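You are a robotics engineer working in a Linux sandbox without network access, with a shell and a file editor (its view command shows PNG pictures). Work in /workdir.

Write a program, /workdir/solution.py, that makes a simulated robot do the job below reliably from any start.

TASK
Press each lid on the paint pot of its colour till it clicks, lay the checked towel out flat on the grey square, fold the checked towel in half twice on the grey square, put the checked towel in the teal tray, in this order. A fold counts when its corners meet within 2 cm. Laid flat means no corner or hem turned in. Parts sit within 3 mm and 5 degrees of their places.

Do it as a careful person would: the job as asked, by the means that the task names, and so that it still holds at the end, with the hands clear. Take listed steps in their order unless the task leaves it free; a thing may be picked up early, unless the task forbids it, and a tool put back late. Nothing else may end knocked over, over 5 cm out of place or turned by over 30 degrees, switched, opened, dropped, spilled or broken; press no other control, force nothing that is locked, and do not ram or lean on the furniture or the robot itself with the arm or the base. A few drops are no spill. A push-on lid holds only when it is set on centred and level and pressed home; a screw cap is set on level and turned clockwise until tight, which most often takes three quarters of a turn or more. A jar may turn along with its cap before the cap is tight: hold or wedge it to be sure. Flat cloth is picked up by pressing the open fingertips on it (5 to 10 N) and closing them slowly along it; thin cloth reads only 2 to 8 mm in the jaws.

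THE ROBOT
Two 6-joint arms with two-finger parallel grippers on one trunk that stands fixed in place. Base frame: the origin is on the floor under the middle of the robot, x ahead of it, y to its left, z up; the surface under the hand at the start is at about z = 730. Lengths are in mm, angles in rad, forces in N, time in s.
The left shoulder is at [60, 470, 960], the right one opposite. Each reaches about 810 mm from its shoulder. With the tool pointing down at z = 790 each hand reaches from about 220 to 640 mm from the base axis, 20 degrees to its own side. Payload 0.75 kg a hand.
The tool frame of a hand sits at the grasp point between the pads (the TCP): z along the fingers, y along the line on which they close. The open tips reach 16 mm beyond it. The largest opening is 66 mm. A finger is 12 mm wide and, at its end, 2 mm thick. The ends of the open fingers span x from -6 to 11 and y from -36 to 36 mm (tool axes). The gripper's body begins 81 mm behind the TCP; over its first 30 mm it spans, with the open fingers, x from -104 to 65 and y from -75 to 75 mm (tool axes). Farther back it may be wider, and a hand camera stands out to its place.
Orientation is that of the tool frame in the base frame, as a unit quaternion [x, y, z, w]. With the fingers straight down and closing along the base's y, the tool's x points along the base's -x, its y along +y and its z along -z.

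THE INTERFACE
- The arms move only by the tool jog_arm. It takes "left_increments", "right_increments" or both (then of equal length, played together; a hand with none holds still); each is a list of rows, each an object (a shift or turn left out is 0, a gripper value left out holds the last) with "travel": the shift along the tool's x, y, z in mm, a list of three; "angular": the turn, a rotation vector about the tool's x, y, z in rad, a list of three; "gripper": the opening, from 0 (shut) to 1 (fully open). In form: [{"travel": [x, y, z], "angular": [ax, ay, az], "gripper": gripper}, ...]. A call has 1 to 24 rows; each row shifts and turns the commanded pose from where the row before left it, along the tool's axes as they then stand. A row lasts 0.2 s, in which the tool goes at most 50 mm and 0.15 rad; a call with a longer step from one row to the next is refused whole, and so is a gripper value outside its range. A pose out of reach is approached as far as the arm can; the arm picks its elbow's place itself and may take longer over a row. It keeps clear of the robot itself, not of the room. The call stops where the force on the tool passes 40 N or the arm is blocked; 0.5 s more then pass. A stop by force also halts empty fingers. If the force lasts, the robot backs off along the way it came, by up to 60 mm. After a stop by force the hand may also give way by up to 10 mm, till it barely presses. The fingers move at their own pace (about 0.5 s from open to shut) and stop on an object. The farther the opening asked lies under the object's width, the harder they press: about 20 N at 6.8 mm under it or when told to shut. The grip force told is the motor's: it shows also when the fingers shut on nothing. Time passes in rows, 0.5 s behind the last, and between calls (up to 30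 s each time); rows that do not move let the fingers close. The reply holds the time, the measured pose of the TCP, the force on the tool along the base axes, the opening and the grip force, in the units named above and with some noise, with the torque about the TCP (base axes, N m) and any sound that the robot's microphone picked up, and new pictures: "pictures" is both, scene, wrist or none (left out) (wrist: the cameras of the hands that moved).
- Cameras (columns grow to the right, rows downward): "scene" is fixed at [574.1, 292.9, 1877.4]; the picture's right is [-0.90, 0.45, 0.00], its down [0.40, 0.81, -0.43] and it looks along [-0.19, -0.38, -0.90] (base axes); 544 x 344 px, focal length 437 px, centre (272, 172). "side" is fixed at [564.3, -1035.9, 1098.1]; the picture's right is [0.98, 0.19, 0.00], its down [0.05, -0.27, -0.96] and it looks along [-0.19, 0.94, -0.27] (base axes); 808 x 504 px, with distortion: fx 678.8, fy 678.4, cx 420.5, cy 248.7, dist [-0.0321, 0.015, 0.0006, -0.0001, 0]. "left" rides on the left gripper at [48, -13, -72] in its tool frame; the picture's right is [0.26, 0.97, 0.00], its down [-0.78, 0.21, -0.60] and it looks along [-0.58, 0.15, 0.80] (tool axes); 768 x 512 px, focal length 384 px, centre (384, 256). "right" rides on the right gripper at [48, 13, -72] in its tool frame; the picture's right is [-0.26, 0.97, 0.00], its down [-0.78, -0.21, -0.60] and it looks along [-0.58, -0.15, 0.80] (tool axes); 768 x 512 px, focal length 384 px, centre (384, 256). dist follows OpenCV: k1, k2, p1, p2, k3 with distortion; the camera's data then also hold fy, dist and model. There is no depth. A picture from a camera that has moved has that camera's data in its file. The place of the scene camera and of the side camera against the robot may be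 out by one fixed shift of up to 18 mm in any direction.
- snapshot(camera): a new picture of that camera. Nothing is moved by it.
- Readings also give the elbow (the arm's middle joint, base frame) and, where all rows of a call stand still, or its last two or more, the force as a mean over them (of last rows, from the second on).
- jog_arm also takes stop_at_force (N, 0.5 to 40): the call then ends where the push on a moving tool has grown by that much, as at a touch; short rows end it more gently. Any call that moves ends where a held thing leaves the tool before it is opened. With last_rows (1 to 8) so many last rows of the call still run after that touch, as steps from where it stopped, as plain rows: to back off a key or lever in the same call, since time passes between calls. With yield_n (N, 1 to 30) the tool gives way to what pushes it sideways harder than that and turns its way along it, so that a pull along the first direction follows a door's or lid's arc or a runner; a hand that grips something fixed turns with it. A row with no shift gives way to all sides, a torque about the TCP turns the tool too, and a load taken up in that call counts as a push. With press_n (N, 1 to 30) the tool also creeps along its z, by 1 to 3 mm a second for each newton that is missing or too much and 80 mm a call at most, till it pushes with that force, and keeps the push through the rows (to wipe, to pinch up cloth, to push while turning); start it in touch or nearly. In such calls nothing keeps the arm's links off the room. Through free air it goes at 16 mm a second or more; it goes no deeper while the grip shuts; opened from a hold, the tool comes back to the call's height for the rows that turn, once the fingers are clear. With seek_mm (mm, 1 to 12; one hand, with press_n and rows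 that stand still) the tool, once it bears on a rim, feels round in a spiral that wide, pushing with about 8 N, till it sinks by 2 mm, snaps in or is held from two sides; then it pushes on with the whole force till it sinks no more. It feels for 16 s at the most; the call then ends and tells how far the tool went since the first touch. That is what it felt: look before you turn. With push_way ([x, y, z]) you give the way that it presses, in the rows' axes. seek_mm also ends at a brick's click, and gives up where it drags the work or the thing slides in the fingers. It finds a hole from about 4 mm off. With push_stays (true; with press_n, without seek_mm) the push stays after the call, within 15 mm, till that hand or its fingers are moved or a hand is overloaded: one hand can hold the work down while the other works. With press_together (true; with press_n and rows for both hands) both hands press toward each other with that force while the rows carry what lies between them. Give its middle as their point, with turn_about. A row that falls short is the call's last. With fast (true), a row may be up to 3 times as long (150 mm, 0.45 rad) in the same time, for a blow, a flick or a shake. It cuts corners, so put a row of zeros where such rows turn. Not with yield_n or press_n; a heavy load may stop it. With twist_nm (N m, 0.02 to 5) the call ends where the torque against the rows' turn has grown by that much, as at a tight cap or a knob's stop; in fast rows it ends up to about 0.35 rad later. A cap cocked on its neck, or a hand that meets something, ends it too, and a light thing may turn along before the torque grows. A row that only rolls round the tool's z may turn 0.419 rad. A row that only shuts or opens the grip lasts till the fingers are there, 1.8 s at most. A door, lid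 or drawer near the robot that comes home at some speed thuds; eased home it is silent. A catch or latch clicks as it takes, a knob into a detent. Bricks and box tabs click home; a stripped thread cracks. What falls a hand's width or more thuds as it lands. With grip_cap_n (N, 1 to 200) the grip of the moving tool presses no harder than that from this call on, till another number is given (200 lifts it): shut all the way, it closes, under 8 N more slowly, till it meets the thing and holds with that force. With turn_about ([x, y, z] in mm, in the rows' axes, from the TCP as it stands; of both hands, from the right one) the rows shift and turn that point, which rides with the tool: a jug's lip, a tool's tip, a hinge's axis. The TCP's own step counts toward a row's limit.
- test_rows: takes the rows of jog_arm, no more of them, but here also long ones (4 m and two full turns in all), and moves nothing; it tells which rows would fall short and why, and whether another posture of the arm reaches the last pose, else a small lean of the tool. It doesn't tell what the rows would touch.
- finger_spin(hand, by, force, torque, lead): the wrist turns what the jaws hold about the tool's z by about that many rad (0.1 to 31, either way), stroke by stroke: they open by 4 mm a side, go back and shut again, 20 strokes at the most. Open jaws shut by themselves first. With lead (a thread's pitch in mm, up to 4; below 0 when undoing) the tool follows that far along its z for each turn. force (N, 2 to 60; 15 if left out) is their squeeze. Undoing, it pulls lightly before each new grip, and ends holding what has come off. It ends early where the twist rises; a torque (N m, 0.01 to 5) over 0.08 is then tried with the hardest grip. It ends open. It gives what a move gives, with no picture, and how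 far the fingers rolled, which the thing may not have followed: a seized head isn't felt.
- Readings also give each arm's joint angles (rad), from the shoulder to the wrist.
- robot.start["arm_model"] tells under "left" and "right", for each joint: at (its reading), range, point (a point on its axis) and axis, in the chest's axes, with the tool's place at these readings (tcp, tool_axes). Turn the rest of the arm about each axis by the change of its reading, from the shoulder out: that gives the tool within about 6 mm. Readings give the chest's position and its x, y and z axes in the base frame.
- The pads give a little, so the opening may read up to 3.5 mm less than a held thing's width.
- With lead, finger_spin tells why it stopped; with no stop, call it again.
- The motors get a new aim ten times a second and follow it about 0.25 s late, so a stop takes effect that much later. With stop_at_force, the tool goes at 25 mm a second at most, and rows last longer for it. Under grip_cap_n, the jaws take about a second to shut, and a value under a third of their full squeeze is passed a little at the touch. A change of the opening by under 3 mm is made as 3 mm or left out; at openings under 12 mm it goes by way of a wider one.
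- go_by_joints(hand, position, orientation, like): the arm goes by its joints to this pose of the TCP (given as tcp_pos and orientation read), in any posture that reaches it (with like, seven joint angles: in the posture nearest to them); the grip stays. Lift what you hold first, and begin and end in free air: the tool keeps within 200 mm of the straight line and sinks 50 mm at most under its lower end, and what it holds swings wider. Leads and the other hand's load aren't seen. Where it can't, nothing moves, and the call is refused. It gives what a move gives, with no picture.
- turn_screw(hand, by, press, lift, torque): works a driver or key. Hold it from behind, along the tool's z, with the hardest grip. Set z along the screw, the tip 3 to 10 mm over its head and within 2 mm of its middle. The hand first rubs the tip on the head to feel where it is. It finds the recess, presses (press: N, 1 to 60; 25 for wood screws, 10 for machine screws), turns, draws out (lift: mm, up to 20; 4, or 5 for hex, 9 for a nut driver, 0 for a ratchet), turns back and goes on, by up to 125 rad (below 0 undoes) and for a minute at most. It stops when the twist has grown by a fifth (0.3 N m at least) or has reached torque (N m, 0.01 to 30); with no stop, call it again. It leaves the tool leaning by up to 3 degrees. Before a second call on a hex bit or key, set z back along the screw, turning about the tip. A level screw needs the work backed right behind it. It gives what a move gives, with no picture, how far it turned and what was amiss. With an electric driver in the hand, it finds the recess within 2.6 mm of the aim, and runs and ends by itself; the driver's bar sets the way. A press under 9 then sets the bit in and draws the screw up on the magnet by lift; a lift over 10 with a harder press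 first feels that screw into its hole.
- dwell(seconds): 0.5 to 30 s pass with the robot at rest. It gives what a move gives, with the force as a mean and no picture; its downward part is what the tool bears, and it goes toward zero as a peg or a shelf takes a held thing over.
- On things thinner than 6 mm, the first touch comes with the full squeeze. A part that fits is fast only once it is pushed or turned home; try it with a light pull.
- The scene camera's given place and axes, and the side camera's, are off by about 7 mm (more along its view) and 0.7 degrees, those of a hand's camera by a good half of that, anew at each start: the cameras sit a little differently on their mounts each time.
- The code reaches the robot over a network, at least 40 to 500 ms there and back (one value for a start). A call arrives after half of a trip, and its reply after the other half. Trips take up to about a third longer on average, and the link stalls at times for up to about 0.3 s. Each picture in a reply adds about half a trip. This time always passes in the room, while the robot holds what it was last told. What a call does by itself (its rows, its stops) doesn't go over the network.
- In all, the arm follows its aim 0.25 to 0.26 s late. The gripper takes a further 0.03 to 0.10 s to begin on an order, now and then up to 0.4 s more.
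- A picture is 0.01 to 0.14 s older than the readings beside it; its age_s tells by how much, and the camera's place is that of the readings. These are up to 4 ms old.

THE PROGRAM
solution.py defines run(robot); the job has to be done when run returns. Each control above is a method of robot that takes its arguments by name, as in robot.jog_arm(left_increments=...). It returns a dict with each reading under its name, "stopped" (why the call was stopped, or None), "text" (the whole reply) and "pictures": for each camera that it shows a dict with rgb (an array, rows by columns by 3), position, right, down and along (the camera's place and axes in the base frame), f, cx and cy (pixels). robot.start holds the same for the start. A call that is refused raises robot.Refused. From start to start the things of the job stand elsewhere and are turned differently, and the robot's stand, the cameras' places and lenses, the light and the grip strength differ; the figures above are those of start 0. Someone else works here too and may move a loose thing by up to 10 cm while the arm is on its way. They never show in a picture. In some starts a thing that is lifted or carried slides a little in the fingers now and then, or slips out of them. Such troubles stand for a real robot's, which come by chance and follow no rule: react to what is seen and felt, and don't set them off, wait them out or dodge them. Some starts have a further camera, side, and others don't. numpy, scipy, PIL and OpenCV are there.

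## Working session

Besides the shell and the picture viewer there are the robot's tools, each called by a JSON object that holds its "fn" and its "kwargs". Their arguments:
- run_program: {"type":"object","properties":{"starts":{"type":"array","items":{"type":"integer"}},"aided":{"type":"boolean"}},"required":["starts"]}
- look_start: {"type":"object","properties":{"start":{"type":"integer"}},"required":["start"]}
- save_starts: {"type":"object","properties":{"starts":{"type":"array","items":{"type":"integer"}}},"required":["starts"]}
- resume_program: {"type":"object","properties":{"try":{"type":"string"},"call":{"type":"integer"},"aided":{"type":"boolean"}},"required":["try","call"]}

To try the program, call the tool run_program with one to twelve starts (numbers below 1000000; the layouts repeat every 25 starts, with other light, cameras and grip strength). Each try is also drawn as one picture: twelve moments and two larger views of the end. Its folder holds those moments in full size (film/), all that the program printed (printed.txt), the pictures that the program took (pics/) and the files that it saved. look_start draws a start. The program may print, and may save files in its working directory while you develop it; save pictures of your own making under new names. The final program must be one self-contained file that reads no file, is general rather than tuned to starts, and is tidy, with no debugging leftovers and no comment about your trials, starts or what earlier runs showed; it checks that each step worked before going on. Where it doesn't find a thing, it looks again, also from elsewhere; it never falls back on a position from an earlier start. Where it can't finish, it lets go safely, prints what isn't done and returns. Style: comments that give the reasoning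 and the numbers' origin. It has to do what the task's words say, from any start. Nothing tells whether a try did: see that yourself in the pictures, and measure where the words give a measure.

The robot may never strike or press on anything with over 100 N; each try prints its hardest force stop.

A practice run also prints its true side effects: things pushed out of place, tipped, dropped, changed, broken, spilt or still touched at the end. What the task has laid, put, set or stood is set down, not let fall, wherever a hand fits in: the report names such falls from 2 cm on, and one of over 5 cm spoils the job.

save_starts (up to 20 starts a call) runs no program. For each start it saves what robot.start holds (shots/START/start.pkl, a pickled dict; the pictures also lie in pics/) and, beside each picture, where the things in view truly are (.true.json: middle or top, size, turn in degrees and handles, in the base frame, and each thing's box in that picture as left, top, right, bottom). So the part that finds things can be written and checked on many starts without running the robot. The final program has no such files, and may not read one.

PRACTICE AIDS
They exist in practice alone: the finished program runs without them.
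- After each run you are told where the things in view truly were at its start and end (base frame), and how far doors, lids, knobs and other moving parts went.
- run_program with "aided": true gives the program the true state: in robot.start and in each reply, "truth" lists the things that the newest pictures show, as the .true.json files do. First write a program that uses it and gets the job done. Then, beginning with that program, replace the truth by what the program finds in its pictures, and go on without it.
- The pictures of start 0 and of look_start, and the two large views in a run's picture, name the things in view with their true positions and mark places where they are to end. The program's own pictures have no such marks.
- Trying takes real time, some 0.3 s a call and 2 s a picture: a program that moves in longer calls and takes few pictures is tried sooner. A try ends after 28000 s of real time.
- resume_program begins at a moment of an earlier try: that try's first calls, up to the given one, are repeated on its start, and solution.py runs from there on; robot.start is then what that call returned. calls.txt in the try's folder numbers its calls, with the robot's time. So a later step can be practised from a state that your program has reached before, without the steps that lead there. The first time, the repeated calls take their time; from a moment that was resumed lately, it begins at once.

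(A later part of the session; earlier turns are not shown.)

```bash
cd /workdir && cat dev/e46.py && cat dev/e47.py && wc -l src/*.py solution.py
```

```text
def uncrease(T,arm,corner,inward,tilt,depth=19,opening=34):
    rig=T.rig
    axes=T.astride(arm,corner+depth*inward,inward,2)
    T.touch(arm,corner+(depth-opening/2)*inward,axes,opening,6); rig.look(arm)
    rig.press(arm,T.stroke(arm,(opening/2-2)*inward,[*np.linspace(opening,14,4)[1:],0,0])+[{}],6,grip_cap_n=SQUEEZE)
    if not T.caught(arm,axes,bearing(inward)): 
        rig.grip([arm],30); T.withdraw(arm); return
    rig.look(arm); truth_towel(rig,'bit')
    p=corner+depth*inward; swung=turn(at(-across(inward),0)*np.radians(tilt))@axes
    rig.move({arm:[(at(p+25*inward,TABLE+45),axes),(at(p+90*inward,TABLE+70),swung)]},step=15); truth_towel(rig,'swung'); rig.look(arm)
    rig.move({arm:[(at(p+40*inward,TABLE+55),axes),(at(p+4*inward,TABLE+18),axes)]},step=15)
    T.let_go(opening=30); truth_towel(rig,'released'); rig.look(arm)
def pinch_edge(self, arm, edge, inward, depth, layers, roll=5, force=9, out=10):
    opening = depth + out
    axes = self.astride(arm, edge + depth * inward, inward, roll)
    self.touch(arm, edge + (depth - opening / 2) * inward, axes, opening, force, 2); self.rig.look(arm)
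    ws=np.linspace(opening,14,8)
    for k in (1,3,5):
        self.rig.press(arm,[{}]*(3 if k==1 else 0)+self.stroke(arm,(ws[0]-ws[2])/2*inward,ws[k:k+2])+[{}],force,grip_cap_n=SQUEEZE,push_stays=True); self.rig.look(arm)
    self.rig.press(arm, self.stroke(arm,8*inward,[14,0,0])+[{}, {}], force); self.rig.look(arm)
    ok=self.caught(arm, axes, bearing(inward)); self.rig.look(arm); truth_towel(self.rig,'bit')
    return ok
def draw_on(T,top,target,opening=62,force=8):
    arm=T.left; way=unit(target-top); lag=norm(target-top)
    pin=target+(-22,5)
    axes=T.astride(arm,pin,-way,1)
    T.touch(arm,pin-opening/2*way,axes,opening,force,6); T.rig.look(arm)
    T.rig.press(arm,T.stroke(arm,lag/2*way,np.linspace(opening,opening-lag,4)[1:])+[{},{}],force,grip_cap_n=SQUEEZE); T.rig.look(arm)
    T.withdraw(arm)
def fix(T):
    C=truth_towel(T.rig,'step2'); top=C[C[:,1].argmax(),:2]; target=C[C[:,1].argmin(),:2]
    if norm(top-target)>10:
        draw_on(T,top,target); truth_towel(T.rig,'step2'); T.find((130,130))
def begin(robot):
    rig=resumed(robot); T=Towel(rig); T.moved=True
    rig.truth={t['name']:t for t in robot.snapshot(camera='scene')['truth']}; T.find_tray(); return rig,T
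def run(robot):
    rig,T=begin(robot); Hands.pinch_edge=pinch_edge
    o=T.find((150,230)); cs=o.quadrangle()[0]; c=cs[(cs@(1,1)).argmin()]
    for tilt in (35,55):
        oo=T.outline(T.left,c+(20,20),0,230,1)
        C=truth_towel(rig); 
        if C[1,2]<737: break
        inward=unit(unit(C[0,:2]-C[1,:2])+unit(C[2,:2]-C[1,:2])); z=C[1,2]-731
        c=C[1,:2]-(15-np.sqrt(max(0,225-z*z)))*inward; say('CORNER',c-rig.corner)
        uncrease(T,T.left,c,inward,tilt)
    o=T.find((150,230)); T.has_shape(o,FLAT); say('BENT',o.bent_corners()); truth_towel(rig,'flat')
    T.fold_lengthwise(o); T.let_go(); truth_towel(rig,'step1')
    o=T.find((150,230)); T.has_shape(o,HALF)
    T.fold_across(o); T.let_go(); o=T.find((130,130)); T.has_shape(o,QUARTER); fix(T)
   159 src/a_head.py
   351 src/b_arm.py
   167 src/c_square.py
   100 src/d_lidsee.py
   210 src/e_lids.py
   180 src/f_clothsee.py
   129 src/f_clothsee2.py
    33 src/f_tray.py
   294 src/g_towel.py
   514 src/h_job.py
    26 src/i_main.py
  2293 solution.py
  4456 total
```

{"fn": "resume_program", "kwargs": {"try": "080_start116", "call": 216, "aided": true}}

```text
start 116: the program ran to its end; ended at 625 s after 139 calls; force stops 0; side effects: none; picture: runs/081_start116/film.png
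truly, at the start (base frame, mm): four-pot paint set middle [399.0, -514.0, 750.0], turned -94.0 degrees; blue paint lid middle [512.0, -443.0, 735.0], turned 83.0 degrees; yellow paint lid middle [450.0, -326.0, 735.0], turned -90.0 degrees; purple paint lid middle [289.0, -373.0, 735.0], turned -67.0 degrees; orange paint lid middle [448.0, -398.0, 735.0], turned -88.0 degrees; checked towel middle [339.0, -205.0, 750.0], its own corners [[239.0, -98.0, 731.0], [266.0, -152.0, 731.0], [435.0, -288.0, 731.0], [433.0, -186.0, 761.0]], 23% lying open; grey square top [480.0, 195.0, 730.0], turned -90.0 degrees; towel tray top [622.0, -260.0, 734.0], turned -90.0 degrees; teal tray middle [622.0, -260.0, 742.0], turned -90.0 degrees
truly, at the end (base frame, mm): four-pot paint set middle [395.0, -514.0, 750.0], turned -94.0 degrees; blue paint lid middle [315.0, -508.0, 769.0], turned 71.0 degrees; yellow paint lid middle [368.0, -512.0, 769.0], turned -42.0 degrees; purple paint lid middle [422.0, -516.0, 769.0], turned -90.0 degrees; orange paint lid middle [476.0, -519.0, 769.0], turned -106.0 degrees; checked towel middle [352.0, 15.0, 734.0], its own corners [[412.0, -81.0, 732.0], [410.0, -79.0, 731.0], [411.0, -72.0, 748.0], [410.0, -81.0, 742.0]], 27% lying open; grey square top [480.0, 195.0, 730.0], turned -90.0 degrees; towel tray top [622.0, -260.0, 734.0], turned -90.0 degrees; teal tray middle [622.0, -260.0, 742.0], turned -90.0 degrees
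truly, parts that move: second window handle turns from 0 (shut) to 90 (open) degrees: 0 at the start, 0 to 0 on the way, 0 at the end
```

```bash
cd /workdir && cat src/h_job.py
```

```text
# ---------------------------------------------------------------- spreading, folding and putting away

ROUNDS = 50
RUN = 290  # how far the hands must go to lay the towel's width without slack
EDGE = -22.0  # x, from the square's corner, of the counter's front edge
LANE = 95.0  # x, from the square's corner, of the line that the towel is drawn out along
# Where a hand looks for the towel: x and y from the square's corner, and yaw; the right hand looks right of y = -100.
SEARCHES = [(90, -60, -60), (150, 250, 0), (250, -200, 0), (100, -380, 0), (330, 350, 0)]
# The towel's outline after no, one and two folds, and in the tray: its sides, by how much these may be
# shorter and longer, and how far it may stray from its corners and from straight sides. A neat towel
# measures within 7 mm on all of these; a corner or hem that is turned in or sticks out makes 15 or more.
Shape = namedtuple("Shape", "size shorter longer dent wave")
SPREAD_OUT, FLAT, HALF = Shape(TOWEL, 45, 15, 35, 25), Shape(TOWEL, 18, 10, 16, 15), Shape(TOWEL / (2, 1), 12, 16, 17, 15)
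QUARTER, STORED = Shape(TOWEL / 2, 9, 12, 12, 10), Shape(TOWEL / 2, 28, 28, 22, 18)


class Towel(Hands):
    """The towel's part of the job.

    Cloth is always laid by letting it hang and then dragging it while the hands sink. As its lowest
    edge touches down they sink by only 2 in 5, since a steeper descent tucks that edge under.
    """

    def __init__(self, rig):
        super().__init__(rig)
        self.moved = False  # off the lids
        self.last_grip, self.lays, self.pulls, self.sweeps = None, 0, 0, 0  # of the spreading so far
        self.misses = 0  # pinches that missed a layer of the folded towel
        self.steps_done = 0  # of laying flat, folding, folding again and putting away

    def run(self):
        """Look, and do the step that the towel's shape calls for; after one that went wrong, spread it afresh."""
        self.find_tray()
        outline, tried = self.find(), 0
        for _ in range(ROUNDS):
            where = 150, 230
            folded = self.has_shape(outline, STORED) if tried == 3 else tried == 2 and self.lies_as(outline, QUARTER)
            if folded and self.tray.outside(outline.edge).max() < 0:
                self.steps_done = 4
                return
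            if folded:
                self.steps_done = tried = 3
                where = self.tray.middle - self.rig.corner if self.put_away(outline) else (100, 80)
            elif tried >= 1 and self.lies_as(outline, HALF):
                self.steps_done = tried = 2
                self.fold_across(outline)
                where = 130, 130
            elif self.lies_as(outline, FLAT) and outline.area > 0.984 * TOWEL.prod() and not outline.bent_corners():
                self.steps_done = tried = 1
                self.lays, self.pulls, self.sweeps, self.misses = 0, 0, 0, 0
                self.fold_lengthwise(outline)
            else:
                self.steps_done = tried = 0
                self.spread(outline)
            self.let_go()
            truth_towel(self.rig, 'step%d' % tried)
            outline = self.find(where)
        raise Unfinished("the towel does not come out neatly")

    def find(self, where=None):
        """The towel's whole outline with the hands clear of it, looking first where it is expected."""
        for x, y, yaw in ([] if where is None else [(*where, 0)]) + SEARCHES:
            stored = self.tray.outside(self.spot(x, y)) < -50
            arm, other = (self.right, self.left) if y < -100 or stored else (self.left, self.right)
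            self.park(other)
            outline = self.outline(arm, self.spot(x, y), yaw)
            if outline.found:
                return outline
        raise Unfinished("the towel is not to be seen")

    def find_tray(self):
        self.park(self.right)
        if self.rig.scene_corner is not None:
            self.tray = find_tray(self.rig.overview(), self.rig.corner) or self.tray
        for x, y in ((330, -170), (250, -50), (330, -300)):
            if self.tray is None:
                self.tray = find_tray(self.view_of(self.right, self.spot(x, y), 450, 0), self.rig.corner)
        if self.tray is None:
            raise Unfinished("the tray is not to be seen")
        say('TRAY', self.tray[0] - self.rig.corner, bearing(self.tray[1]))

    def has_shape(self, outline, shape):
        corners, dent, wave = outline.quadrangle()
        off = np.linalg.norm(np.roll(corners, -1, 0) - corners, axis=1) - np.tile(sorted(shape.size)[::-1], 2)
        place = outline.edge - self.rig.corner
        if abs(off).max() < 60: say('SHAPE', shape.size, 'off', off, 'dent %.1f wave %.1f area %.2f' % (dent, wave, outline.area / shape.size.prod()), place.min(0), place.max(0))
        return -shape.shorter < off.min() and off.max() < shape.longer and dent < shape.dent and wave < shape.wave

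    def on_square(self, outline):
        place = outline.edge - self.rig.corner
        return place.min() > -2 and np.all(place < SQUARE + 2)

    def lies_as(self, outline, shape):
        return self.has_shape(outline, shape) and self.on_square(outline)

    def margin(self):
        """y for the towel's right hem: on the square, and clear of the tray, which may jut onto it."""
        return next((y for y in range(22, 150, 4)
                     if self.tray.outside(self.rig.corner + np.linspace((0, y), (320, y), 30)).min() > 15), 150)

    @staticmethod
    def reaches(arm, tip):
        return arm.distance(tip.point + 45 * tip.inward) < REACH + 12

    def bring_near(self, outline, point):
        """Drag the towel by the least that brings point within the right hand's reach, but not onto the tray or off the counter."""
        shifts = np.mgrid[-120:41:5, -180:1:5].reshape(2, -1).T
        edges = outline.edge[::10] + shifts[:, None]
        faults = (3 * (self.right.distance(point + shifts) - REACH + 10), 10 - self.tray.outside(edges).min(1),
                  self.rig.corner[0] + EDGE + 12 - edges[..., 0].min(1))
        self.drag(outline, shifts[(np.linalg.norm(shifts, axis=1) + 3 * np.maximum(faults, 0).sum(0)).argmin()].astype(float))

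    def plan_lay(self, away, gap, full):
        """For a lay away from the robot or towards it: the right hand's start and end, and the left's bearing from it.

        Where the tray or the right arm's reach leave no room for the whole run, a slanting lay may have it.
        """
        corner, best = self.rig.corner, (np.inf,)
        ends = corner + np.mgrid[0:401:8, -100:201:8].reshape(2, -1).T
        for line, run in product(range(65, 116, 5), range(full, 179, -20)):
            side = heading(line)
            way = across(side) * (-1 if away else 1)
            lefts, starts = ends + gap * side, ends - run * way
            towel = ends[:, None] + [a * side + b * way for a in (-30, gap + 30) for b in (36, -239)]
            right_hem = ends[:, None] - 30 * side - np.outer(np.arange(-36, run - 20, 20), way)
            faults = (self.right.distance(ends) - REACH, self.left.distance(lefts) - REACH,
                      self.right.distance(starts) - HIGH_REACH,
                      265 - np.minimum(ends, lefts)[:, 0],  # any nearer, and the hands would meet the robot's bench
                      np.maximum(ends, lefts)[:, 0] - (corner[0] + SILL - 92),  # the finger rail is 75 to each side
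                      max(200, corner[0] - 35) - np.minimum(starts, starts + gap * side)[:, 0],  # the cloth hangs clear of it
                      # The hand leans near the tray, so that the roots of its fingers have to clear the rim too.
                      42 - self.tray.outside(ends), 35 - self.tray.outside(ends - (20, 30)),
                      8 - self.tray.outside(right_hem).min(1))
            off_square = np.maximum(corner + 10 - towel, 0).max(1).sum(1)
            costs = (10 * np.maximum(faults, 0).sum(0) + full - run + 1.5 * abs(line - 90) + 0.3 * off_square
                     + 0.1 * self.right.distance(towel[:, :2]).max(1))
            k = costs.argmin()
            if costs[k] < best[0]:
                best = costs[k], starts[k] - corner, ends[k] - corner, line
        return best[1:]

    # ---- spreading

    def take_to_square(self):
        """Take the towel off a lid, if that has not been done yet; tells whether it was taken now."""
        if self.moved:
            return False
        self.find_tray()
        for _ in range(4):
            if not self.moved:
                self.draw_out(self.find())
                self.let_go()
        self.park(self.left)
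        return True

    def spread(self, outline):
        """One move towards a flat towel: pull it straight if it is nearly so, lay it by a hem if one shows, else bare one."""
        hems = [(right, left) for right, left in outline.checks.whole_hems() if unit(left.point - right.point)[1] > 0.3]
        say('HEMS', round(outline.area / TOWEL.prod(), 2), len(hems), 'pulls', self.pulls, 'lays', self.lays)
        diagonals = outline.checks.diagonals()
        spread_out = self.has_shape(outline, SPREAD_OUT)
        bent = outline.bent_corners() if spread_out else []
        if spread_out and not self.on_square(outline) and self.pulls < 4:
            say('DRAG')
            self.pulls += 1
            self.drag(outline, self.rig.corner + (25, self.margin()) - outline.edge.min(0))
        elif bent and self.sweeps < 2:
            self.sweeps += 1
            self.flatten(outline, bent)
        elif bent and self.lays < 4:
            self.last_grip, self.pulls, self.sweeps, self.lays = None, 0, 0, self.lays + 1
            self.turn_over(outline)
        elif diagonals and 0.8 < norm(diagonals[0][1].point - diagonals[0][0].point) / norm(TOWEL) < 0.985 and self.pulls < 4:
            self.pulls += 1
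            self.pull_straight(*diagonals)
        elif hems and self.lays < 4:
            right, left = max(hems, key=lambda hem: self.is_near(*hem))
            if not self.reaches(self.right, right):
                say('NEAR')
                self.lays += 0.5
                self.bring_near(outline, right.point + 45 * right.inward)
                return
            self.last_grip, self.pulls, self.sweeps, self.lays = None, 0, 0, self.lays + 1
            if self.take_hem(right, left):
                self.lay_by_hem(self.is_near(right, left))
        else:
            self.pulls, self.sweeps, self.lays = 0, 0, 0
            if self.draw_out(outline) and self.show_ears() and self.take_ear():
                self.lay_by_hem(True)

    @staticmethod
    def is_near(right, left):
        """Whether a hem is on the robot's side of the cloth."""
        return (right.inward + left.inward) @ across(left.point - right.point) < 0

    def draw_out(self, outline):
        """The left hand hangs the towel from a tip and lays it along the lane; it then still holds that tip.

        The corner that is farthest from the grip hangs lowest, and so trails and comes to lie free.
        Tells whether the tip is likely to be a corner itself: one that the stripes prove, or one that trailed.
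        """
        def merit(tip):
            far = 0.0 if last_grip is None else norm(tip.point - last_grip) / 300
            return (far - tip.error / 10 - self.left.lean_for(at(tip.point, TABLE)) / 60
                    - (self.tray.outside(tip.point) < 30))

        last_grip, self.last_grip = self.last_grip, None
        tips = sorted(outline.handles(), key=merit)
        near = [tip for tip in tips if self.reaches(self.left, tip)]
        if not near:
            self.park(self.left)
            tips = [tip for tip in tips if self.reaches(self.right, tip)]
            if tips and self.take(self.right, tips[-1]) and self.lift(150):
                self.carry({self.right: -90}, [(LANE, -100, 250), (*self.in_reach(LANE, 100, (0, -1)), 30)])
            return False
        self.park(self.right)
        if not (self.take(self.left, near[-1]) and self.lift(160)):
            return False
        first = -175 - self.rig.corner[1]  # as far to the right as the arm reaches up there
        last = min(505, self.in_reach(LANE, 300, (0, -1))[1] + 305)
        way = {self.left: -90}
        # Hung from a corner the towel is up to 430 long, from elsewhere down to 300.
        if not (self.carry(way, [(LANE, first + 100, 455), (LANE, first, 435)], step=35)
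                and self.carry(way, [(LANE, first + 375, 285), (LANE, last - 15, 110), (LANE, last, 25)])):
            return False
        self.last_grip, self.moved = self.left.tip[:2], True
        truth_towel(self.rig, 'drawn')
        return last_grip is not None or isinstance(near[-1], Corner)

    def show_ears(self):
        """The right hand takes the trailing corner too, and the towel is laid folded along the line between the two.

        If that is a diagonal, the other two corners then stick out towards the robot, one flap on the other.
        The hand holds on whose corner shares a long hem with the upper one.
        """
        held = self.left.tip[:2]
        for back in (385, 290):
            outline = self.outline(self.right, self.spot(LANE, held[1] - self.rig.corner[1] - back), 80, 440, 1)
            tips = [tip for tip in outline.handles() if norm(tip.point - held) > 270]
            if tips:
                break
        else:
            return False
        tip = max(tips, key=lambda tip: norm(tip.point - held) - 4 * tip.error)
        if not (self.reaches(self.right, tip) and self.take(self.right, tip)):
            return False
        if self.right.width > 4 and not isinstance(self.taken[self.right], Corner):
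            return False
        if not self.carry({self.right: 90, self.left: -90}, [(LANE, 75, 265)], self.gap() - 15):
            return False
        gap = self.stretch(440) - 10
        if gap < 380:  # no diagonal: that leaves about 415
            self.carry({self.right: 90, self.left: -90}, [(LANE, 75, 30)], gap)
            self.last_grip = self.left.tip[:2]
            return False
        self.last_grip = None
        start, end, line = self.plan_lay(True, gap, RUN)
        # The flaps hang side by side, and the one nearer the robot ends on top. Which that is depends on the face that was up.
        surest = min(self.taken.values(), key=lambda tip: tip.error)
        mirrored = isinstance(surest, Corner) and across(surest.along) @ surest.side > 0
        say('EARS', 'mirror' if mirrored else 'plain' if isinstance(surest, Corner) else 'unknown', start, end, line)
        if not self.carry({self.right: line, self.left: line + 180},  # the flaps hang up to 230 low
                          [(*start, 245), (*(0.65 * start + 0.35 * end), 180), (*end, 9)], gap, 20):
            return False
        self.smooth_down({self.right: -15 * heading(line)} if mirrored else {self.left: 15 * heading(line)})
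        return True

    def take_ear(self):
        """The free hand takes the ear that shares a long hem with the corner in the other.

        If the other ear's flap lies across that hem it would be left hanging over it: so it is folded back first.
        """
        holder, arm = (self.right, self.left) if self.right in self.twist else (self.left, self.right)
        held, line = holder.tip[:2], unit((arm.tip - holder.tip)[:2])
        out = across(line) * np.sign(line[1])
        for first in (True, False):
            outline = self.outline(arm, held + 215 * line + 135 * out, 0, 490, 1)
            truth_towel(self.rig, 'ears')
            checks = outline.checks
            ears = [tip for tip in outline.handles() if (tip.point - held) @ out > 50 and norm(tip.point - held) < 390]
            # From the grip, the far end of the long hem lies 360 mm off and that of the short one 245; less with creases.
            longs = [tip for tip in ears if (norm(tip.point - held) > 250 and unit(held - tip.point) @ tip.along > 0.8
                                             if isinstance(tip, Corner) else norm(tip.point - held) > 300)]
            shorts = [tip for tip in ears if isinstance(tip, Corner) and unit(held - tip.point) @ tip.side > 0.8]
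            long = min(longs, key=lambda tip: tip.error, default=None)
            say('EAR', first, [(int(norm(t.point - held)), type(t).__name__, isinstance(t, Corner) and bool(checks.on_top(t))) for t in longs], [(int(norm(t.point - held)), bool(checks.on_top(t))) for t in shorts])
            free = isinstance(long, Corner) and checks.on_top(long)
            if first and shorts and not free and (long is None or checks.on_top(shorts[0])):
                if not (self.reaches(arm, shorts[0]) and self.take(arm, shorts[0])):
                    return False
                here, there = arm.tip[:2] - self.rig.corner, held + 205 * line - 50 * out - self.rig.corner
                self.carry({arm: bearing(shorts[0].inward)},
                           [(*(0.8 * here + 0.2 * there), 70), (*(0.4 * here + 0.6 * there), 90), (*there, 35)])
                self.let_go(arm)
            elif long is not None and self.reaches(arm, long):
                way = unit(held - long.point)
                self.twist[holder] += wrap(bearing(line) - bearing(-way))
                return self.take(arm, long, long.along if isinstance(long, Corner) else way)
            else:
                break
        return False

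    def take_hem(self, right, left):
        way = unit(left.point - right.point)
        self.park(self.right)
        return self.take(self.left, left, -way) and self.take(self.right, right, way)

    def lay_by_hem(self, near, over=False):
        """Hang the towel from both ends of a long hem and lay it out, with the same face up as the hem has now or turned over.

        The pleats run along the hem; slanting ones would leave ridges across the towel. Beyond them a strip
        hangs down, which the drag would tuck under: so the hands stay above it until the end.
        """
        if not (self.lift(120) and self.carry({self.right: 90, self.left: -90}, [(140, 75, 300)], min(self.gap() - 10, 290))):
            return
        gap = self.stretch(350)
        truth_towel(self.rig, 'hem')
        if over:
            self.lay_on_counter(not near, gap, smooth=False)
        elif near and self.rig.corner[0] + EDGE > BENCH_X + 20:
            self.lay_over_edge(gap)
        else:
            self.lay_on_counter(near, gap)

    def lay_over_edge(self, gap):
        """Lay the towel towards the robot and drop the strip past the counter's edge: drawn back over that, it comes out flat."""
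        corner, ways = self.rig.corner, {self.right: 90, self.left: -90}
        end = max(EDGE - 10, BENCH_X + 18 - corner[0])
        y = min(self.margin() + 30, 385 - gap - corner[1])  # farther left, the hand would meet its own arm's base
        start = self.in_reach(end + RUN + 30, y, (-1, 0), HIGH_REACH)[0]
        say('LAY', True, start, end, y, 'back', 'E', 'farther', 0)
        # The other hem hangs 220 low under the hands, and a little lower between them. The tilt keeps the hands off the bench.
        if (self.carry(ways, [(start, y, 245), (start - 75, y, 205)], gap, 20)
                and self.carry(ways, [(end, y, 36)], gap, 20, tilt=25)):
            self.let_go(self.left, opening=24)  # the right hand holds on, lest the towel slide to the floor
            truth_towel(self.rig, 'laid')
            outline = self.outline(self.left, self.spot(110, y + gap / 2), most=1)
            body = outline.points[outline.points[:, 0] > corner[0] + 90] - corner
            say('BODY', len(body) * CELL ** 2 // 100, body.mean(0) if len(body) else '', y + gap / 2)
            if len(body) * CELL ** 2 > 10000:
                shift = vec(TOWEL[0] + 28 - np.percentile(body[:, 0], 97), self.margin() + 30 - y)
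                self.drag(outline, shift, corner + (70, body[:, 1].mean()))
                return
        self.lift(120)

    def lay_on_counter(self, near, gap, smooth=True):
        """Lay the towel out; the hands come down backwards, so that the strip slides out, and smooth their pleats."""
        start, end, line = self.plan_lay(not near, gap, RUN + 30)
        ways, way = {self.right: line, self.left: line + 180}, unit(end - start)
        farther = max(0, round(norm(end - start)) - RUN)
        end = end - (JAWS / 2 + farther) * way
        say('LAY', near, start, end, line, 'back', 15, 'farther', farther)
        if (self.carry(ways, [(*start, 245), (*(start + 75 * way), 205), (*(end + 15 * way), 34)], gap, 20)
                and smooth and self.carry(ways, [(*end, 7)], gap, 10)):
            truth_towel(self.rig, 'laid')
            self.smooth_down({self.left: JAWS / 2 * way + 2 * heading(line),
                              self.right: JAWS / 2 * way - 2 * heading(line)}, farther)

    def flatten(self, outline, bent):
        """Sweep corners flat that are bent upward: the cloth keeps a crease, even as it hangs."""
        for corner, inward, dent in bent:
            pin = corner + np.clip(2 * dent + 25, 58, 78) * inward  # inside the tip, even if that lies right back
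            arm, other = (self.left, self.right) if self.left.distance(pin) < 570 else (self.right, self.left)
            say('SWEEP', arm.name, corner - self.rig.corner, dent)
            if arm.distance(pin) > REACH + 12:
                self.sweeps -= 0.5
                self.bring_near(outline, pin)
                return
            self.park(other)
            self.unhook(arm, pin, -inward, OPEN, -2, 4)

    def turn_over(self, outline):
        """A corner that no sweep gets flat is bent downward: turned over, it points up."""
        right, left = (side[0] for side in self.ends(outline))
        way = unit(left - right)
        say('FLIP')
        if self.take_hem(Tip(right, unit(way - across(way)), 90), Tip(left, unit(-way - across(way)), 90)):
            self.lay_by_hem(True, over=True)

    def pull_straight(self, shorter, longer):
        """The right hand pins the shorter diagonal and the left draws its other end out, till no slack is left in it."""
        (pin, end), (other, _) = shorter, longer
        way, slack = unit(end.point - pin.point), norm(TOWEL) - norm(end.point - pin.point)
        # Both press close to their corners, so as to be outside any fold.
        point = self.rig.corner + self.in_reach(*(pin.point + 32 * pin.inward - self.rig.corner),
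                                                unit(other.point - pin.point))
        say('PULL', point - self.rig.corner, end.point - self.rig.corner, 'slack', slack, 'other', norm(TOWEL) - norm(other.point - _.point))
        options = [(abs(lean) + abs(yaw) / 10, tool(self.right.bearing(point) + yaw, lean))
                   for lean in range(-48, 49, 4) for yaw in range(-150, 151, 30)]
        self.touch(self.right, point, self.rig.best_axes(self.right, at(point, TABLE), options), 14, 9, 2)
        self.rig.press(self.right, [{}], 9, push_stays=True)
        self.slide(self.left, end.point + 32 * end.inward, (max(slack, 0) + 6) * way, 14, 2)
        self.withdraw(self.right)

    # ---- folding

    @staticmethod
    def ends(outline):
        """The right and the left short side of the towel's outline, each as its near and its far corner."""
        corners = outline.quadrangle()[0]
        sides = sorted((corners[[1, 2]], corners[[3, 0]]), key=lambda side: side[:, 1].sum())
        return [side[side[:, 0].argsort()] for side in sides]

    def along(self, arm, point, way):
        """Axes for a pleat along way, as nearly as the arm's reach allows."""
        return self.rig.best_axes(arm, at(point, TABLE), [(abs(lean) + 2 * abs(twist), tool(bearing(way) + twist, lean))
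                                                          for lean in range(-48, 49, 3) for twist in range(-24, 25, 8)])

    def raise_middle(self, arm, point, way, side, phase):
        """Raise a pleat along way on the towel's middle line near point, aiming by the stripes; gives the hand's axes."""
        axes = self.along(arm, point, way)
        self.hover(arm, point, axes, JAWS)
        off = Outline([self.rig.look(arm)], self.rig.corner, self.tray).checks.off_middle(point, side, phase)
        self.pinch(arm, point - off * side, axes)
        say('MIDDLE', arm.name, 'first %.1f tip %.1f' % (off, (arm.tip[:2] - point) @ side + off))
        truth_towel(self.rig, 'pinched')
        return axes

    def fold_lengthwise(self, outline):
        """Lift the towel by its long middle line, so that both halves hang alike, and lay it down doubled."""
        right, left = (side.mean(0) for side in self.ends(outline))
        if self.right.distance(right + 35 * unit(left - right)) > REACH + 12:
            self.bring_near(outline, right + 35 * unit(left - right))
            outline = self.find((130, 210))
            right, left = (side.mean(0) for side in self.ends(outline))
        way, ways = unit(left - right), {self.right: 90, self.left: -90}
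        phase = outline.checks.phase((right + left) / 2, across(way))
        say('HALFWAY', phase)
        self.park(self.right)
        right, left, side = right + 35 * way, left - 35 * way, across(way)
        # A leaning hand gathers up to 30 mm more from one side than from the other, an upright one under 10.
        helped = self.right.distance(right) > 580
        if helped:
            self.raise_middle(self.left, right, -way, side, phase)
            right = self.left.tip[:2]
            self.rig.grip([self.left], 20)
            self.withdraw(self.left)
            truth_towel(self.rig, 'standing')
        if not self.caught(self.left, self.raise_middle(self.left, left, -way, side, phase), bearing(-way)):
            return
        if helped:
            axes = self.along(self.right, right, way)
            self.touch(self.right, right, axes, 34, 5)
            debug_view(self, self.right)
            self.rig.move({self.right: (self.right.tip + 4 * UP, axes)})
            self.rig.grip([self.right], 0, grip_cap_n=SQUEEZE)
            truth_towel(self.rig, 'grabbed')
        else:
            axes = self.raise_middle(self.right, right, way, side, phase)
        if not (self.caught(self.right, axes, bearing(way)) and self.lift(140)):
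            return
        truth_towel(self.rig, 'hanging')
        y, gap = self.margin() + 35, self.gap()
        start = self.in_reach(310, y, (-1, 0), HIGH_REACH)[0]
        end = max(55, 268 - self.rig.corner[0])  # any nearer, and the hands would meet the robot's bench
        # Less the pleat in the jaws, each half hangs 115 low.
        if self.carry(ways, [(start, y, 132), (start + 0.52 * (end - start), y, 80), (end, y, 9)], gap, 15):
            self.rig.grip(self.twist, 14)  # the pleat would stay standing: push it over
            self.rig.move({arm: [(arm.tip + (-22, 0, rise), arm.pose()[1]) for rise in (2, 16)] for arm in ways}, step=12)
            self.rig.grip(ways, 44)
            self.withdraw(*ways)

    def fold_across(self, outline):
        """Take the left end of the doubled towel over to its right end; held off its middle, it would roll up."""
        right, left = (side.mean(0) for side in self.ends(outline))
        way = unit(right - left)
        self.park(self.right)
        depth = 44 + 5 * (self.misses % 3)
        if not self.pinch_edge(self.left, left - (3, 0), way, depth, 2):  # the soft arm creeps outward as it presses
            self.misses += 1
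            return
        start = self.left.tip[:2] - self.rig.corner
        # It ends as far inside the one end as it began inside the other, and 5 mm on: the outer layer has the longer bend.
        end = start + (norm(right - left) - 2 * depth + 5) * way
        arc = [(*(start + share * (end - start)), height) for share, height in ((0.15, 80), (0.5, 140), (0.8, 90), (1, 22))]
        if self.carry({self.left: bearing(way)}, arc, step=18):
            self.let_go(opening=30)
            truth_towel(self.rig, 'hooked')
            self.unhook(self.left, self.rig.corner + end - 32 * way, way, OPEN)

    # ---- putting away

    def put_away(self, outline):
        """Draw the folded towel into the tray by the corner where its own four meet, so that these cannot part.

        Tells whether it has been carried there.
        """
        right, left = self.ends(outline)
        way = unit(left.mean(0) - right.mean(0))
        edge = right[1] + 28 * unit(right[0] - right[1])
        place = edge + 48 * way - self.rig.corner
        shift = self.in_reach(*place, (-0.3, -0.95), 560) - place  # for this pinch the right hand must be upright
        if shift.any():
            edge = edge + self.slide(self.left, np.mean([right, left], (0, 1)), shift, OPEN, 4)
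        self.park(self.left)
        self.find_tray()
        if not self.pinch_edge(self.right, edge, way, 48 + 4 * (self.misses % 3), 4):
            self.misses += 1
            return False
        truth_towel(self.rig, 'pinched3')
        middle, along = self.tray.middle - self.rig.corner, self.tray.way
        # In the end the pinch lies 40 mm beyond the towel's middle and 50 to its right; the towel trails
        # aslant behind it. At 130 mm up, the side that droops from the pinch clears the rim.
        start, end = self.right.tip[:2] - self.rig.corner, middle - 40 * across(along) - 50 * along
        back = 0.5 * across(along) + 0.87 * along
        if (self.carry({self.right: bearing(way)}, [(*start, 60), (*(0.85 * start + 0.15 * end), 125)], step=18)
                and self.carry({self.right: bearing(along)},
                               [(*(end + 150 * back), 130), (*(end + 50 * back), 70), (*end, 22)], step=15)):
            self.let_go(opening=44)
            truth_towel(self.rig, 'released')
            self.unhook(self.right, self.rig.corner + end + 12 * along, -along, 56, TRAY_FLOOR)
        self.find_tray()
        return True
```

```bash
cd /workdir && cat src/g_towel.py
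```

```text
# ---------------------------------------------------------------- handling cloth

SIGHT = unit(vec(-0.26, 0, 1.04))  # the middle of the part of the picture that the fingers leave free
JAWS = 50.0  # the opening that a pinch begins with; from under 40 the stiff cloth raises no pleat
# How far from its shoulder a hand can work on the counter, and how far it can carry things 130 mm or more above it.
REACH, HIGH_REACH = 665.0, 738.0
SQUEEZE = 16.0  # with a set force the jaws close on against the friction of the counter; without, they stall


class Hands:
    """Looking at cloth, pinching it, carrying it and letting it go."""

    def __init__(self, rig):
        self.rig, self.left, self.right = rig, rig.left, rig.right
        self.tray = None
        self.twist = {}  # for each hand that holds cloth: its yaw less the bearing that the cloth has from it
        self.taken = {}  # the tip that each hand took last

    def spot(self, x, y, height=0.0):
        return at(self.rig.corner + (x, y), TABLE + height)

    def in_reach(self, x, y, way, reach=REACH):
        """x and y from the square's corner, moved along way until the right hand reaches them."""
        place = vec(x, y)
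        while self.right.distance(self.spot(*place)) > reach and norm(place - (x, y)) < 300:
            place += 5 * vec(*way)
        return place

    def park(self, arm):
        tip = self.spot(70, 520, 270) if arm is self.left else self.spot(70, -330, 250)
        if norm(arm.tip - tip) > 30:
            self.rig.travel(arm, *arm.reaching(tip), width=OPEN)

    def view_of(self, arm, point, distance, yaw):
        """A picture with point in the free part, from as straight above as the arm reaches."""
        poses = []
        for lean in range(0, 51, 5):
            axes = tool(yaw, lean, arm.bearing(point))
            tip = at(point, TABLE) - axes @ (LENS + distance * SIGHT)
            poses.append((min(self.rig.room(arm, tip, axes), 20), -lean, tip, axes))
            if poses[-1][0] == 20:
                break
        self.rig.travel(arm, *max(poses, key=lambda pose: pose[:2])[2:], height=TABLE + 90, width=OPEN)
        return self.rig.look(arm)

    def outline(self, arm, point, yaw=0.0, distance=470, most=4):
        """Look at point, and on from there until all of the towel is seen."""
        views = []
        while point is not None and len(views) < most:
            views.append(self.view_of(arm, point, distance, yaw))
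            outline = Outline(views, self.rig.corner, self.tray)
            point = outline.beyond([other.tip for other in self.twist])
        debug(outline, views)
        return outline

    # ---- taking hold

    def hover(self, arm, middle, axes, opening, above=0.0):
        tip = at(middle, TABLE + 45 + above)
        if norm(arm.tip - tip) > 25 or abs(arm.width - opening) > 3 or norm(rotvec(axes.T @ arm.pose()[1])) > 0.1:
            self.rig.travel(arm, tip, axes, height=TABLE + 90, width=opening)

    def touch(self, arm, middle, axes, opening, force, above=0.0):
        """Bring the fingertips down on cloth and press; from 4 mm above a single layer the press finds it."""
        self.hover(arm, middle, axes, opening, above)
        for height, step in ((15, 12), (4, 8)):
            if self.rig.move({arm: (at(middle, TABLE + height + above), axes)}, step=step, stop_at_force=16)["stopped"]:
                break
        self.rig.press(arm, [{}] * 4, force)

    @staticmethod
    def stroke(arm, shift, widths):
        """Rows that shift the hand along the counter in even steps, one for each opening (None keeps the last)."""
        travel = (arm.pose()[1].T @ at(shift / len(widths), 0)).tolist()
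        return [{"travel": travel} if width is None else {"travel": travel, "gripper": width / OPEN} for width in widths]

    def pinch(self, arm, middle, axes):
        """Press both fingertips on the cloth and shut them."""
        self.touch(arm, middle, axes, JAWS, 8)
        self.rig.press(arm, [{"gripper": 0.0}, {}, {}], 8, grip_cap_n=SQUEEZE)

    def astride(self, arm, point, way, roll):
        """Axes with the jaws along way, and the finger that lies behind set lower by roll."""
        options = [(abs(lean) + abs(wrap(yaw - arm.bearing(point))) / 10,
                    turn(at(-across(way), 0) * np.radians(roll)) @ tool(yaw, lean))
                   for yaw in bearing(way) + vec(-90, 90) for lean in range(-48, 49, 4)]
        return self.rig.best_axes(arm, at(point, TABLE), options)

    def pinch_edge(self, arm, edge, inward, depth, layers):
        """Pinch all layers at an edge: one finger pins them depth inside it, the other shoves them up from the counter.

        A plain pinch takes the top layer alone. If this one misses a layer, the edge is laid flat again.
        """
        opening = depth + 10
        axes = self.astride(arm, edge + depth * inward, inward, 3 + layers)  # the roll makes up for the layers' height
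        self.touch(arm, edge + (depth - opening / 2) * inward, axes, opening, 9, 2)
        # As the jaws shut the hand follows, so that the inner finger stands still.
        rows = self.stroke(arm, (opening / 2 - 2) * inward, [*np.linspace(opening, 14, 8)[1:], 0, 0])
        self.rig.press(arm, [{}] * 3 + rows, 9, grip_cap_n=SQUEEZE)
        self.rig.press(arm, [{"gripper": 0.0}, {}, {}], 9)
        for _ in range(2):
            if arm.width > layers + 6:  # one layer is wedged across the jaws and the rest are loose: bite again
                say('WEDGED', arm.width)
                self.rig.press(arm, [{"gripper": 26 / OPEN}, {}, {}, {"gripper": 0.0}, {}, {}, {}], 9)
        # Each layer reads 1.1 mm, or twice that where it is doubled.
        if self.caught(arm, axes, bearing(inward)) and 0.9 * layers < arm.width < layers + 6:
            return True
        self.let_go(arm, opening=30)
        self.unhook(arm, edge + (depth + 6) * inward, -inward, OPEN)
        return False

    def caught(self, arm, axes, way):
        """Lift a pinch off the counter, and note how it holds the cloth if it does."""
        self.rig.move({arm: (arm.tip + 16 * UP, axes)}, step=10, width=0)
        say('PINCH', arm.name, arm.tip[:2] - self.rig.corner, 'twist', int(wrap(tilt_and_yaw(axes)[1] - way)), arm.width, arm.squeeze)
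        if self.holds(arm):
            self.twist[arm] = wrap(tilt_and_yaw(axes)[1] - way)
        return arm in self.twist

    @staticmethod
    def holds(*arms):
        """A pleat reads from 1.5 mm for one layer to 14 for four."""
        return all(0.8 < arm.width < 20 for arm in arms)

    def hold_for(self, arm, outline, wish, way):
        """The hand's pose for a pinch near wish, its pleat along way if that can be. Both fingers have to find cloth."""
        inside = morph(outline.mask, cv2.MORPH_ERODE, 4)
        shifts = np.mgrid[-24:25:2, -24:25:2].reshape(2, -1).T
        other = (self.right if arm is self.left else self.left).hulls()[2]
        options, middles = [], {}
        for twist in (1 if arm is self.left else -1) * np.arange(-45, 121, 15):  # the wrist can keep these on the way
            yaw = way + twist
            feet = np.array([jaw * (JAWS / 2) * across(heading(yaw)) + end * heading(yaw)
                             for jaw in (-1, 1) for end in (-3, 3)])
            costs = np.linalg.norm(shifts, axis=1) + 50 * ~outline.value(inside, (wish + shifts)[:, None] + feet).all(1)
            for lean in range(-49, 50, 7):
                axes = tool(yaw, lean)
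                apart = np.linalg.norm((at(wish, TABLE) + HULL @ axes.T)[:, None] - other, axis=2).min()
                middles[id(axes)] = wish + shifts[costs.argmin()]
                options.append((costs.min() + 25 * abs(np.sin(np.radians(twist))) + abs(twist) / 20 + abs(lean) / 3
                                + 2 * max(0, 70 - apart), axes))
        axes = self.rig.best_axes(arm, at(wish, TABLE), options)
        return middles[id(axes)], axes

    def take(self, arm, tip, hem=None):
        """Look at a tip from nearby, for it may have been moved, and pinch it; deeper at each try.

        With the direction of a hem, the pleat runs along that and has to be of one layer.
        """
        for deeper in (0, 7, 14):
            towards = arm.bearing(tip.point)
            yaw = towards + np.clip(wrap(bearing(tip.inward) - towards), -120, 120)
            outline = self.outline(arm, tip.point + 20 * tip.inward, yaw, 260, 1)
            near = [other for other in outline.handles() if norm(other.point - tip.point) < 50]
            if not near:
                return False
            tip = min(near, key=lambda other: norm(other.point - tip.point) + 3 * other.error)
            if hem is None:  # any nearer to the tip, and that stays bent
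                way, wish = bearing(tip.inward), tip.point + (43 + deeper) * tip.inward
            else:
                side = across(hem) * np.sign(across(hem) @ tip.inward)
                way, wish = bearing(hem), tip.point + (30 + deeper) * hem + (36 + deeper / 2) * side
            middle, axes = self.hold_for(arm, outline, wish, way)
            say('TIP', tip.point - self.rig.corner, type(tip).__name__, int(way), 'hem' if hem is not None else '', 'shift', middle - wish)
            self.pinch(arm, middle, axes)
            if self.caught(arm, axes, way):
                if hem is None or arm.width < 3.8 or deeper:
                    self.taken[arm] = tip
                    return True
                self.let_go(arm)
        return False

    # ---- sliding

    def slide(self, arm, point, shift, opening, above=0.0):
        """Press the open fingertips on the cloth and draw it along; pressed layers slide as one. Gives how far it went."""
        options = [(abs(lean) + abs(aside) / 3, tool(bearing(shift) + half + aside, lean))
                   for lean in range(-45, 46, 3) for half in (0, 180) for aside in (-30, 0, 30)]
        self.touch(arm, point, self.rig.best_axes(arm, at(point + shift, TABLE), options), opening, 6, above)
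        if self.twist:  # a hand that still holds the cloth lets go only now that it is pinned
            self.rig.press(arm, [{}], 6, push_stays=True)
            self.let_go(opening=24)
        start, shift = arm.tip, shift + 6 * unit(shift)  # the soft arm stays that much behind
        self.rig.press(arm, self.stroke(arm, shift, [None] * int(2 + norm(shift) / 12)) + [{}], 6)
        shift = (arm.tip - start)[:2]
        self.withdraw(arm)
        return shift

    def drag(self, outline, shift, middle=None):
        """Draw the towel along from just inside its leading edge, straight ahead of its middle so that it does not turn."""
        way = unit(shift)
        ray = (outline.points.mean(0) if middle is None else middle) + np.outer(np.arange(0, 300, 3), way)
        feet = ray[:, None] + np.outer((-1, 1), OPEN / 2 * across(way))
        good = outline.value(morph(outline.mask, cv2.MORPH_ERODE, 20), feet).all(1)
        good &= self.tray.outside(np.hstack([feet, feet + shift])).min(1) > 25
        good &= (ray + shift)[:, 0] > BENCH_X + 50
        if not self.twist:
            self.park(self.right)
        self.slide(self.left, ray[np.flatnonzero(good).max(initial=0)], shift, OPEN, 2)

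    # ---- carrying

    def held(self, arm, tip, way):
        """A pose at tip in which the held cloth has the bearing way; level if near the counter."""
        yaw, towards = way + self.twist[arm], arm.bearing(tip)
        if tip[2] < TABLE + 12 and abs(wrap(yaw - towards)) < ROLL:
            return self.rig.level(arm, tip, yaw)
        pose = arm.reaching(tip, yaw)
        if self.rig.room(arm, *pose) > 12:
            return pose
        yaw = tilt_and_yaw(pose[1])[1]
        return tip, self.rig.best_axes(arm, tip, [(abs(lean) + abs(aside) / 7, tool(yaw, lean, towards + aside))
                                                  for lean in range(-20, 66, 5) for aside in range(-40, 41, 20)])

    def carry(self, ways, stations, gap=0.0, step=25, tilt=0.0):
        """Carry the cloth through stations (x, y, height), with the fingertips swung towards the robot by tilt.

        ways gives the cloth's bearing from each hand; a second hand keeps gap from the first, that way.
        """
        offset, swing = gap * heading(next(iter(ways.values()))), turn(vec(0, np.radians(tilt), 0))
        for *place, height in stations:
            poses = {arm: self.held(arm, self.spot(*(place + k * offset), height), way)
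                     for k, (arm, way) in enumerate(ways.items())}
            if tilt:
                poses = {arm: (tip, arm.eased(tip - TIP * swing @ axes[:, 2], swing @ axes, EASY_STRETCH)[1])
                         for arm, (tip, axes) in poses.items()}
            if not self.shift(poses, step):
                return False
        return True

    def shift(self, poses, step):
        """Move the hands that hold cloth; tells whether they got there and still hold it."""
        for _ in range(4):  # a pleat that settles in the jaws stops the call just as one that leaves them
            stopped = self.rig.move(poses, step=step)["stopped"]
            if not stopped or "left the tool" not in stopped or not self.holds(*poses):
                break
        return not stopped and self.holds(*poses)

    def lift(self, height):
        return self.shift({arm: (at(arm.tip, TABLE + height), arm.pose()[1]) for arm in self.twist}, 25)

    def gap(self):
        return norm(self.left.tip - self.right.tip)

    def stretch(self, most):
        """Draw the hands apart until the cloth between them is taut, and give the gap at which it just is."""
        arms, pulls = (self.left, self.right), []
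        while self.gap() < most and self.holds(*arms) and len(pulls) < 30:
            way = unit(self.left.tip - self.right.tip)
            self.rig.move({arm: (arm.tip + side * 6 * way, arm.pose()[1]) for arm, side in zip(arms, (1, -1))}, step=6)
            pulls.append((self.right.force - self.left.force) @ way)
            if pulls[-1] > min(min(pulls) + 5, 22):  # the least pull read is the joints' friction
                break
        say('TAUT', round(self.gap()), np.array(pulls))
        return self.gap() - 5

    # ---- letting go

    def smooth_down(self, shifts, farther=0.0):
        """Open the fingers while they press and shift outward, which draws each pleat flat; then draw on farther."""
        for arm, shift in shifts.items():
            self.rig.press(arm, [{}] * 4, 7)
            rows = self.stroke(arm, shift, [*np.linspace(0, JAWS, 5)[1:], None])
            if farther:
                rows += self.stroke(arm, farther * unit(shift), [None] * 4)
            self.rig.press(arm, rows + [{}], 7, push_stays=True, grip_cap_n=200)
        self.withdraw(*shifts)

    def unhook(self, arm, point, outward, opening, above=0.0, roll=6):
        """An edge stays bent back after a pinch: one finger pins the cloth at point, the other sweeps the edge flat."""
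        self.touch(arm, point, self.astride(arm, point, outward, roll), 0, 8, 5 + above)
        self.rig.press(arm, self.stroke(arm, opening / 2 * outward, np.linspace(0, opening, 5)[1:]) + [{}, {}], 8,
                       grip_cap_n=200)
        self.withdraw(arm)

    def let_go(self, *arms, opening=JAWS):
        """Set down what these hands hold, or all hands, and open them."""
        arms = arms or list(self.twist)
        ways = {arm: tilt_and_yaw(arm.pose()[1])[1] - self.twist[arm]
                for arm in arms if arm in self.twist and self.holds(arm) and arm.tip[2] > TABLE + 50}
        if ways:
            # Cloth that hangs in front of the counter would slide to the floor: it is first lifted back over it.
            onward = vec(max(0, self.rig.corner[0] + 120 - min(arm.tip[0] for arm in ways)), 0)
            self.rig.move({arm: [self.held(arm, at(arm.tip[:2] + onward, TABLE + height), way)
                                 for height in ((430, 35) if onward[0] > 60 else (35,))]
                           for arm, way in ways.items()}, step=25, stop_at_force=20)
        if arms:
            self.rig.grip(arms, opening)
            self.withdraw(*arms)

    def withdraw(self, *arms):
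        self.rig.move({arm: (arm.tip + 70 * UP, arm.pose()[1]) for arm in arms}, step=20)
        for arm in arms:
            self.twist.pop(arm, None)
```

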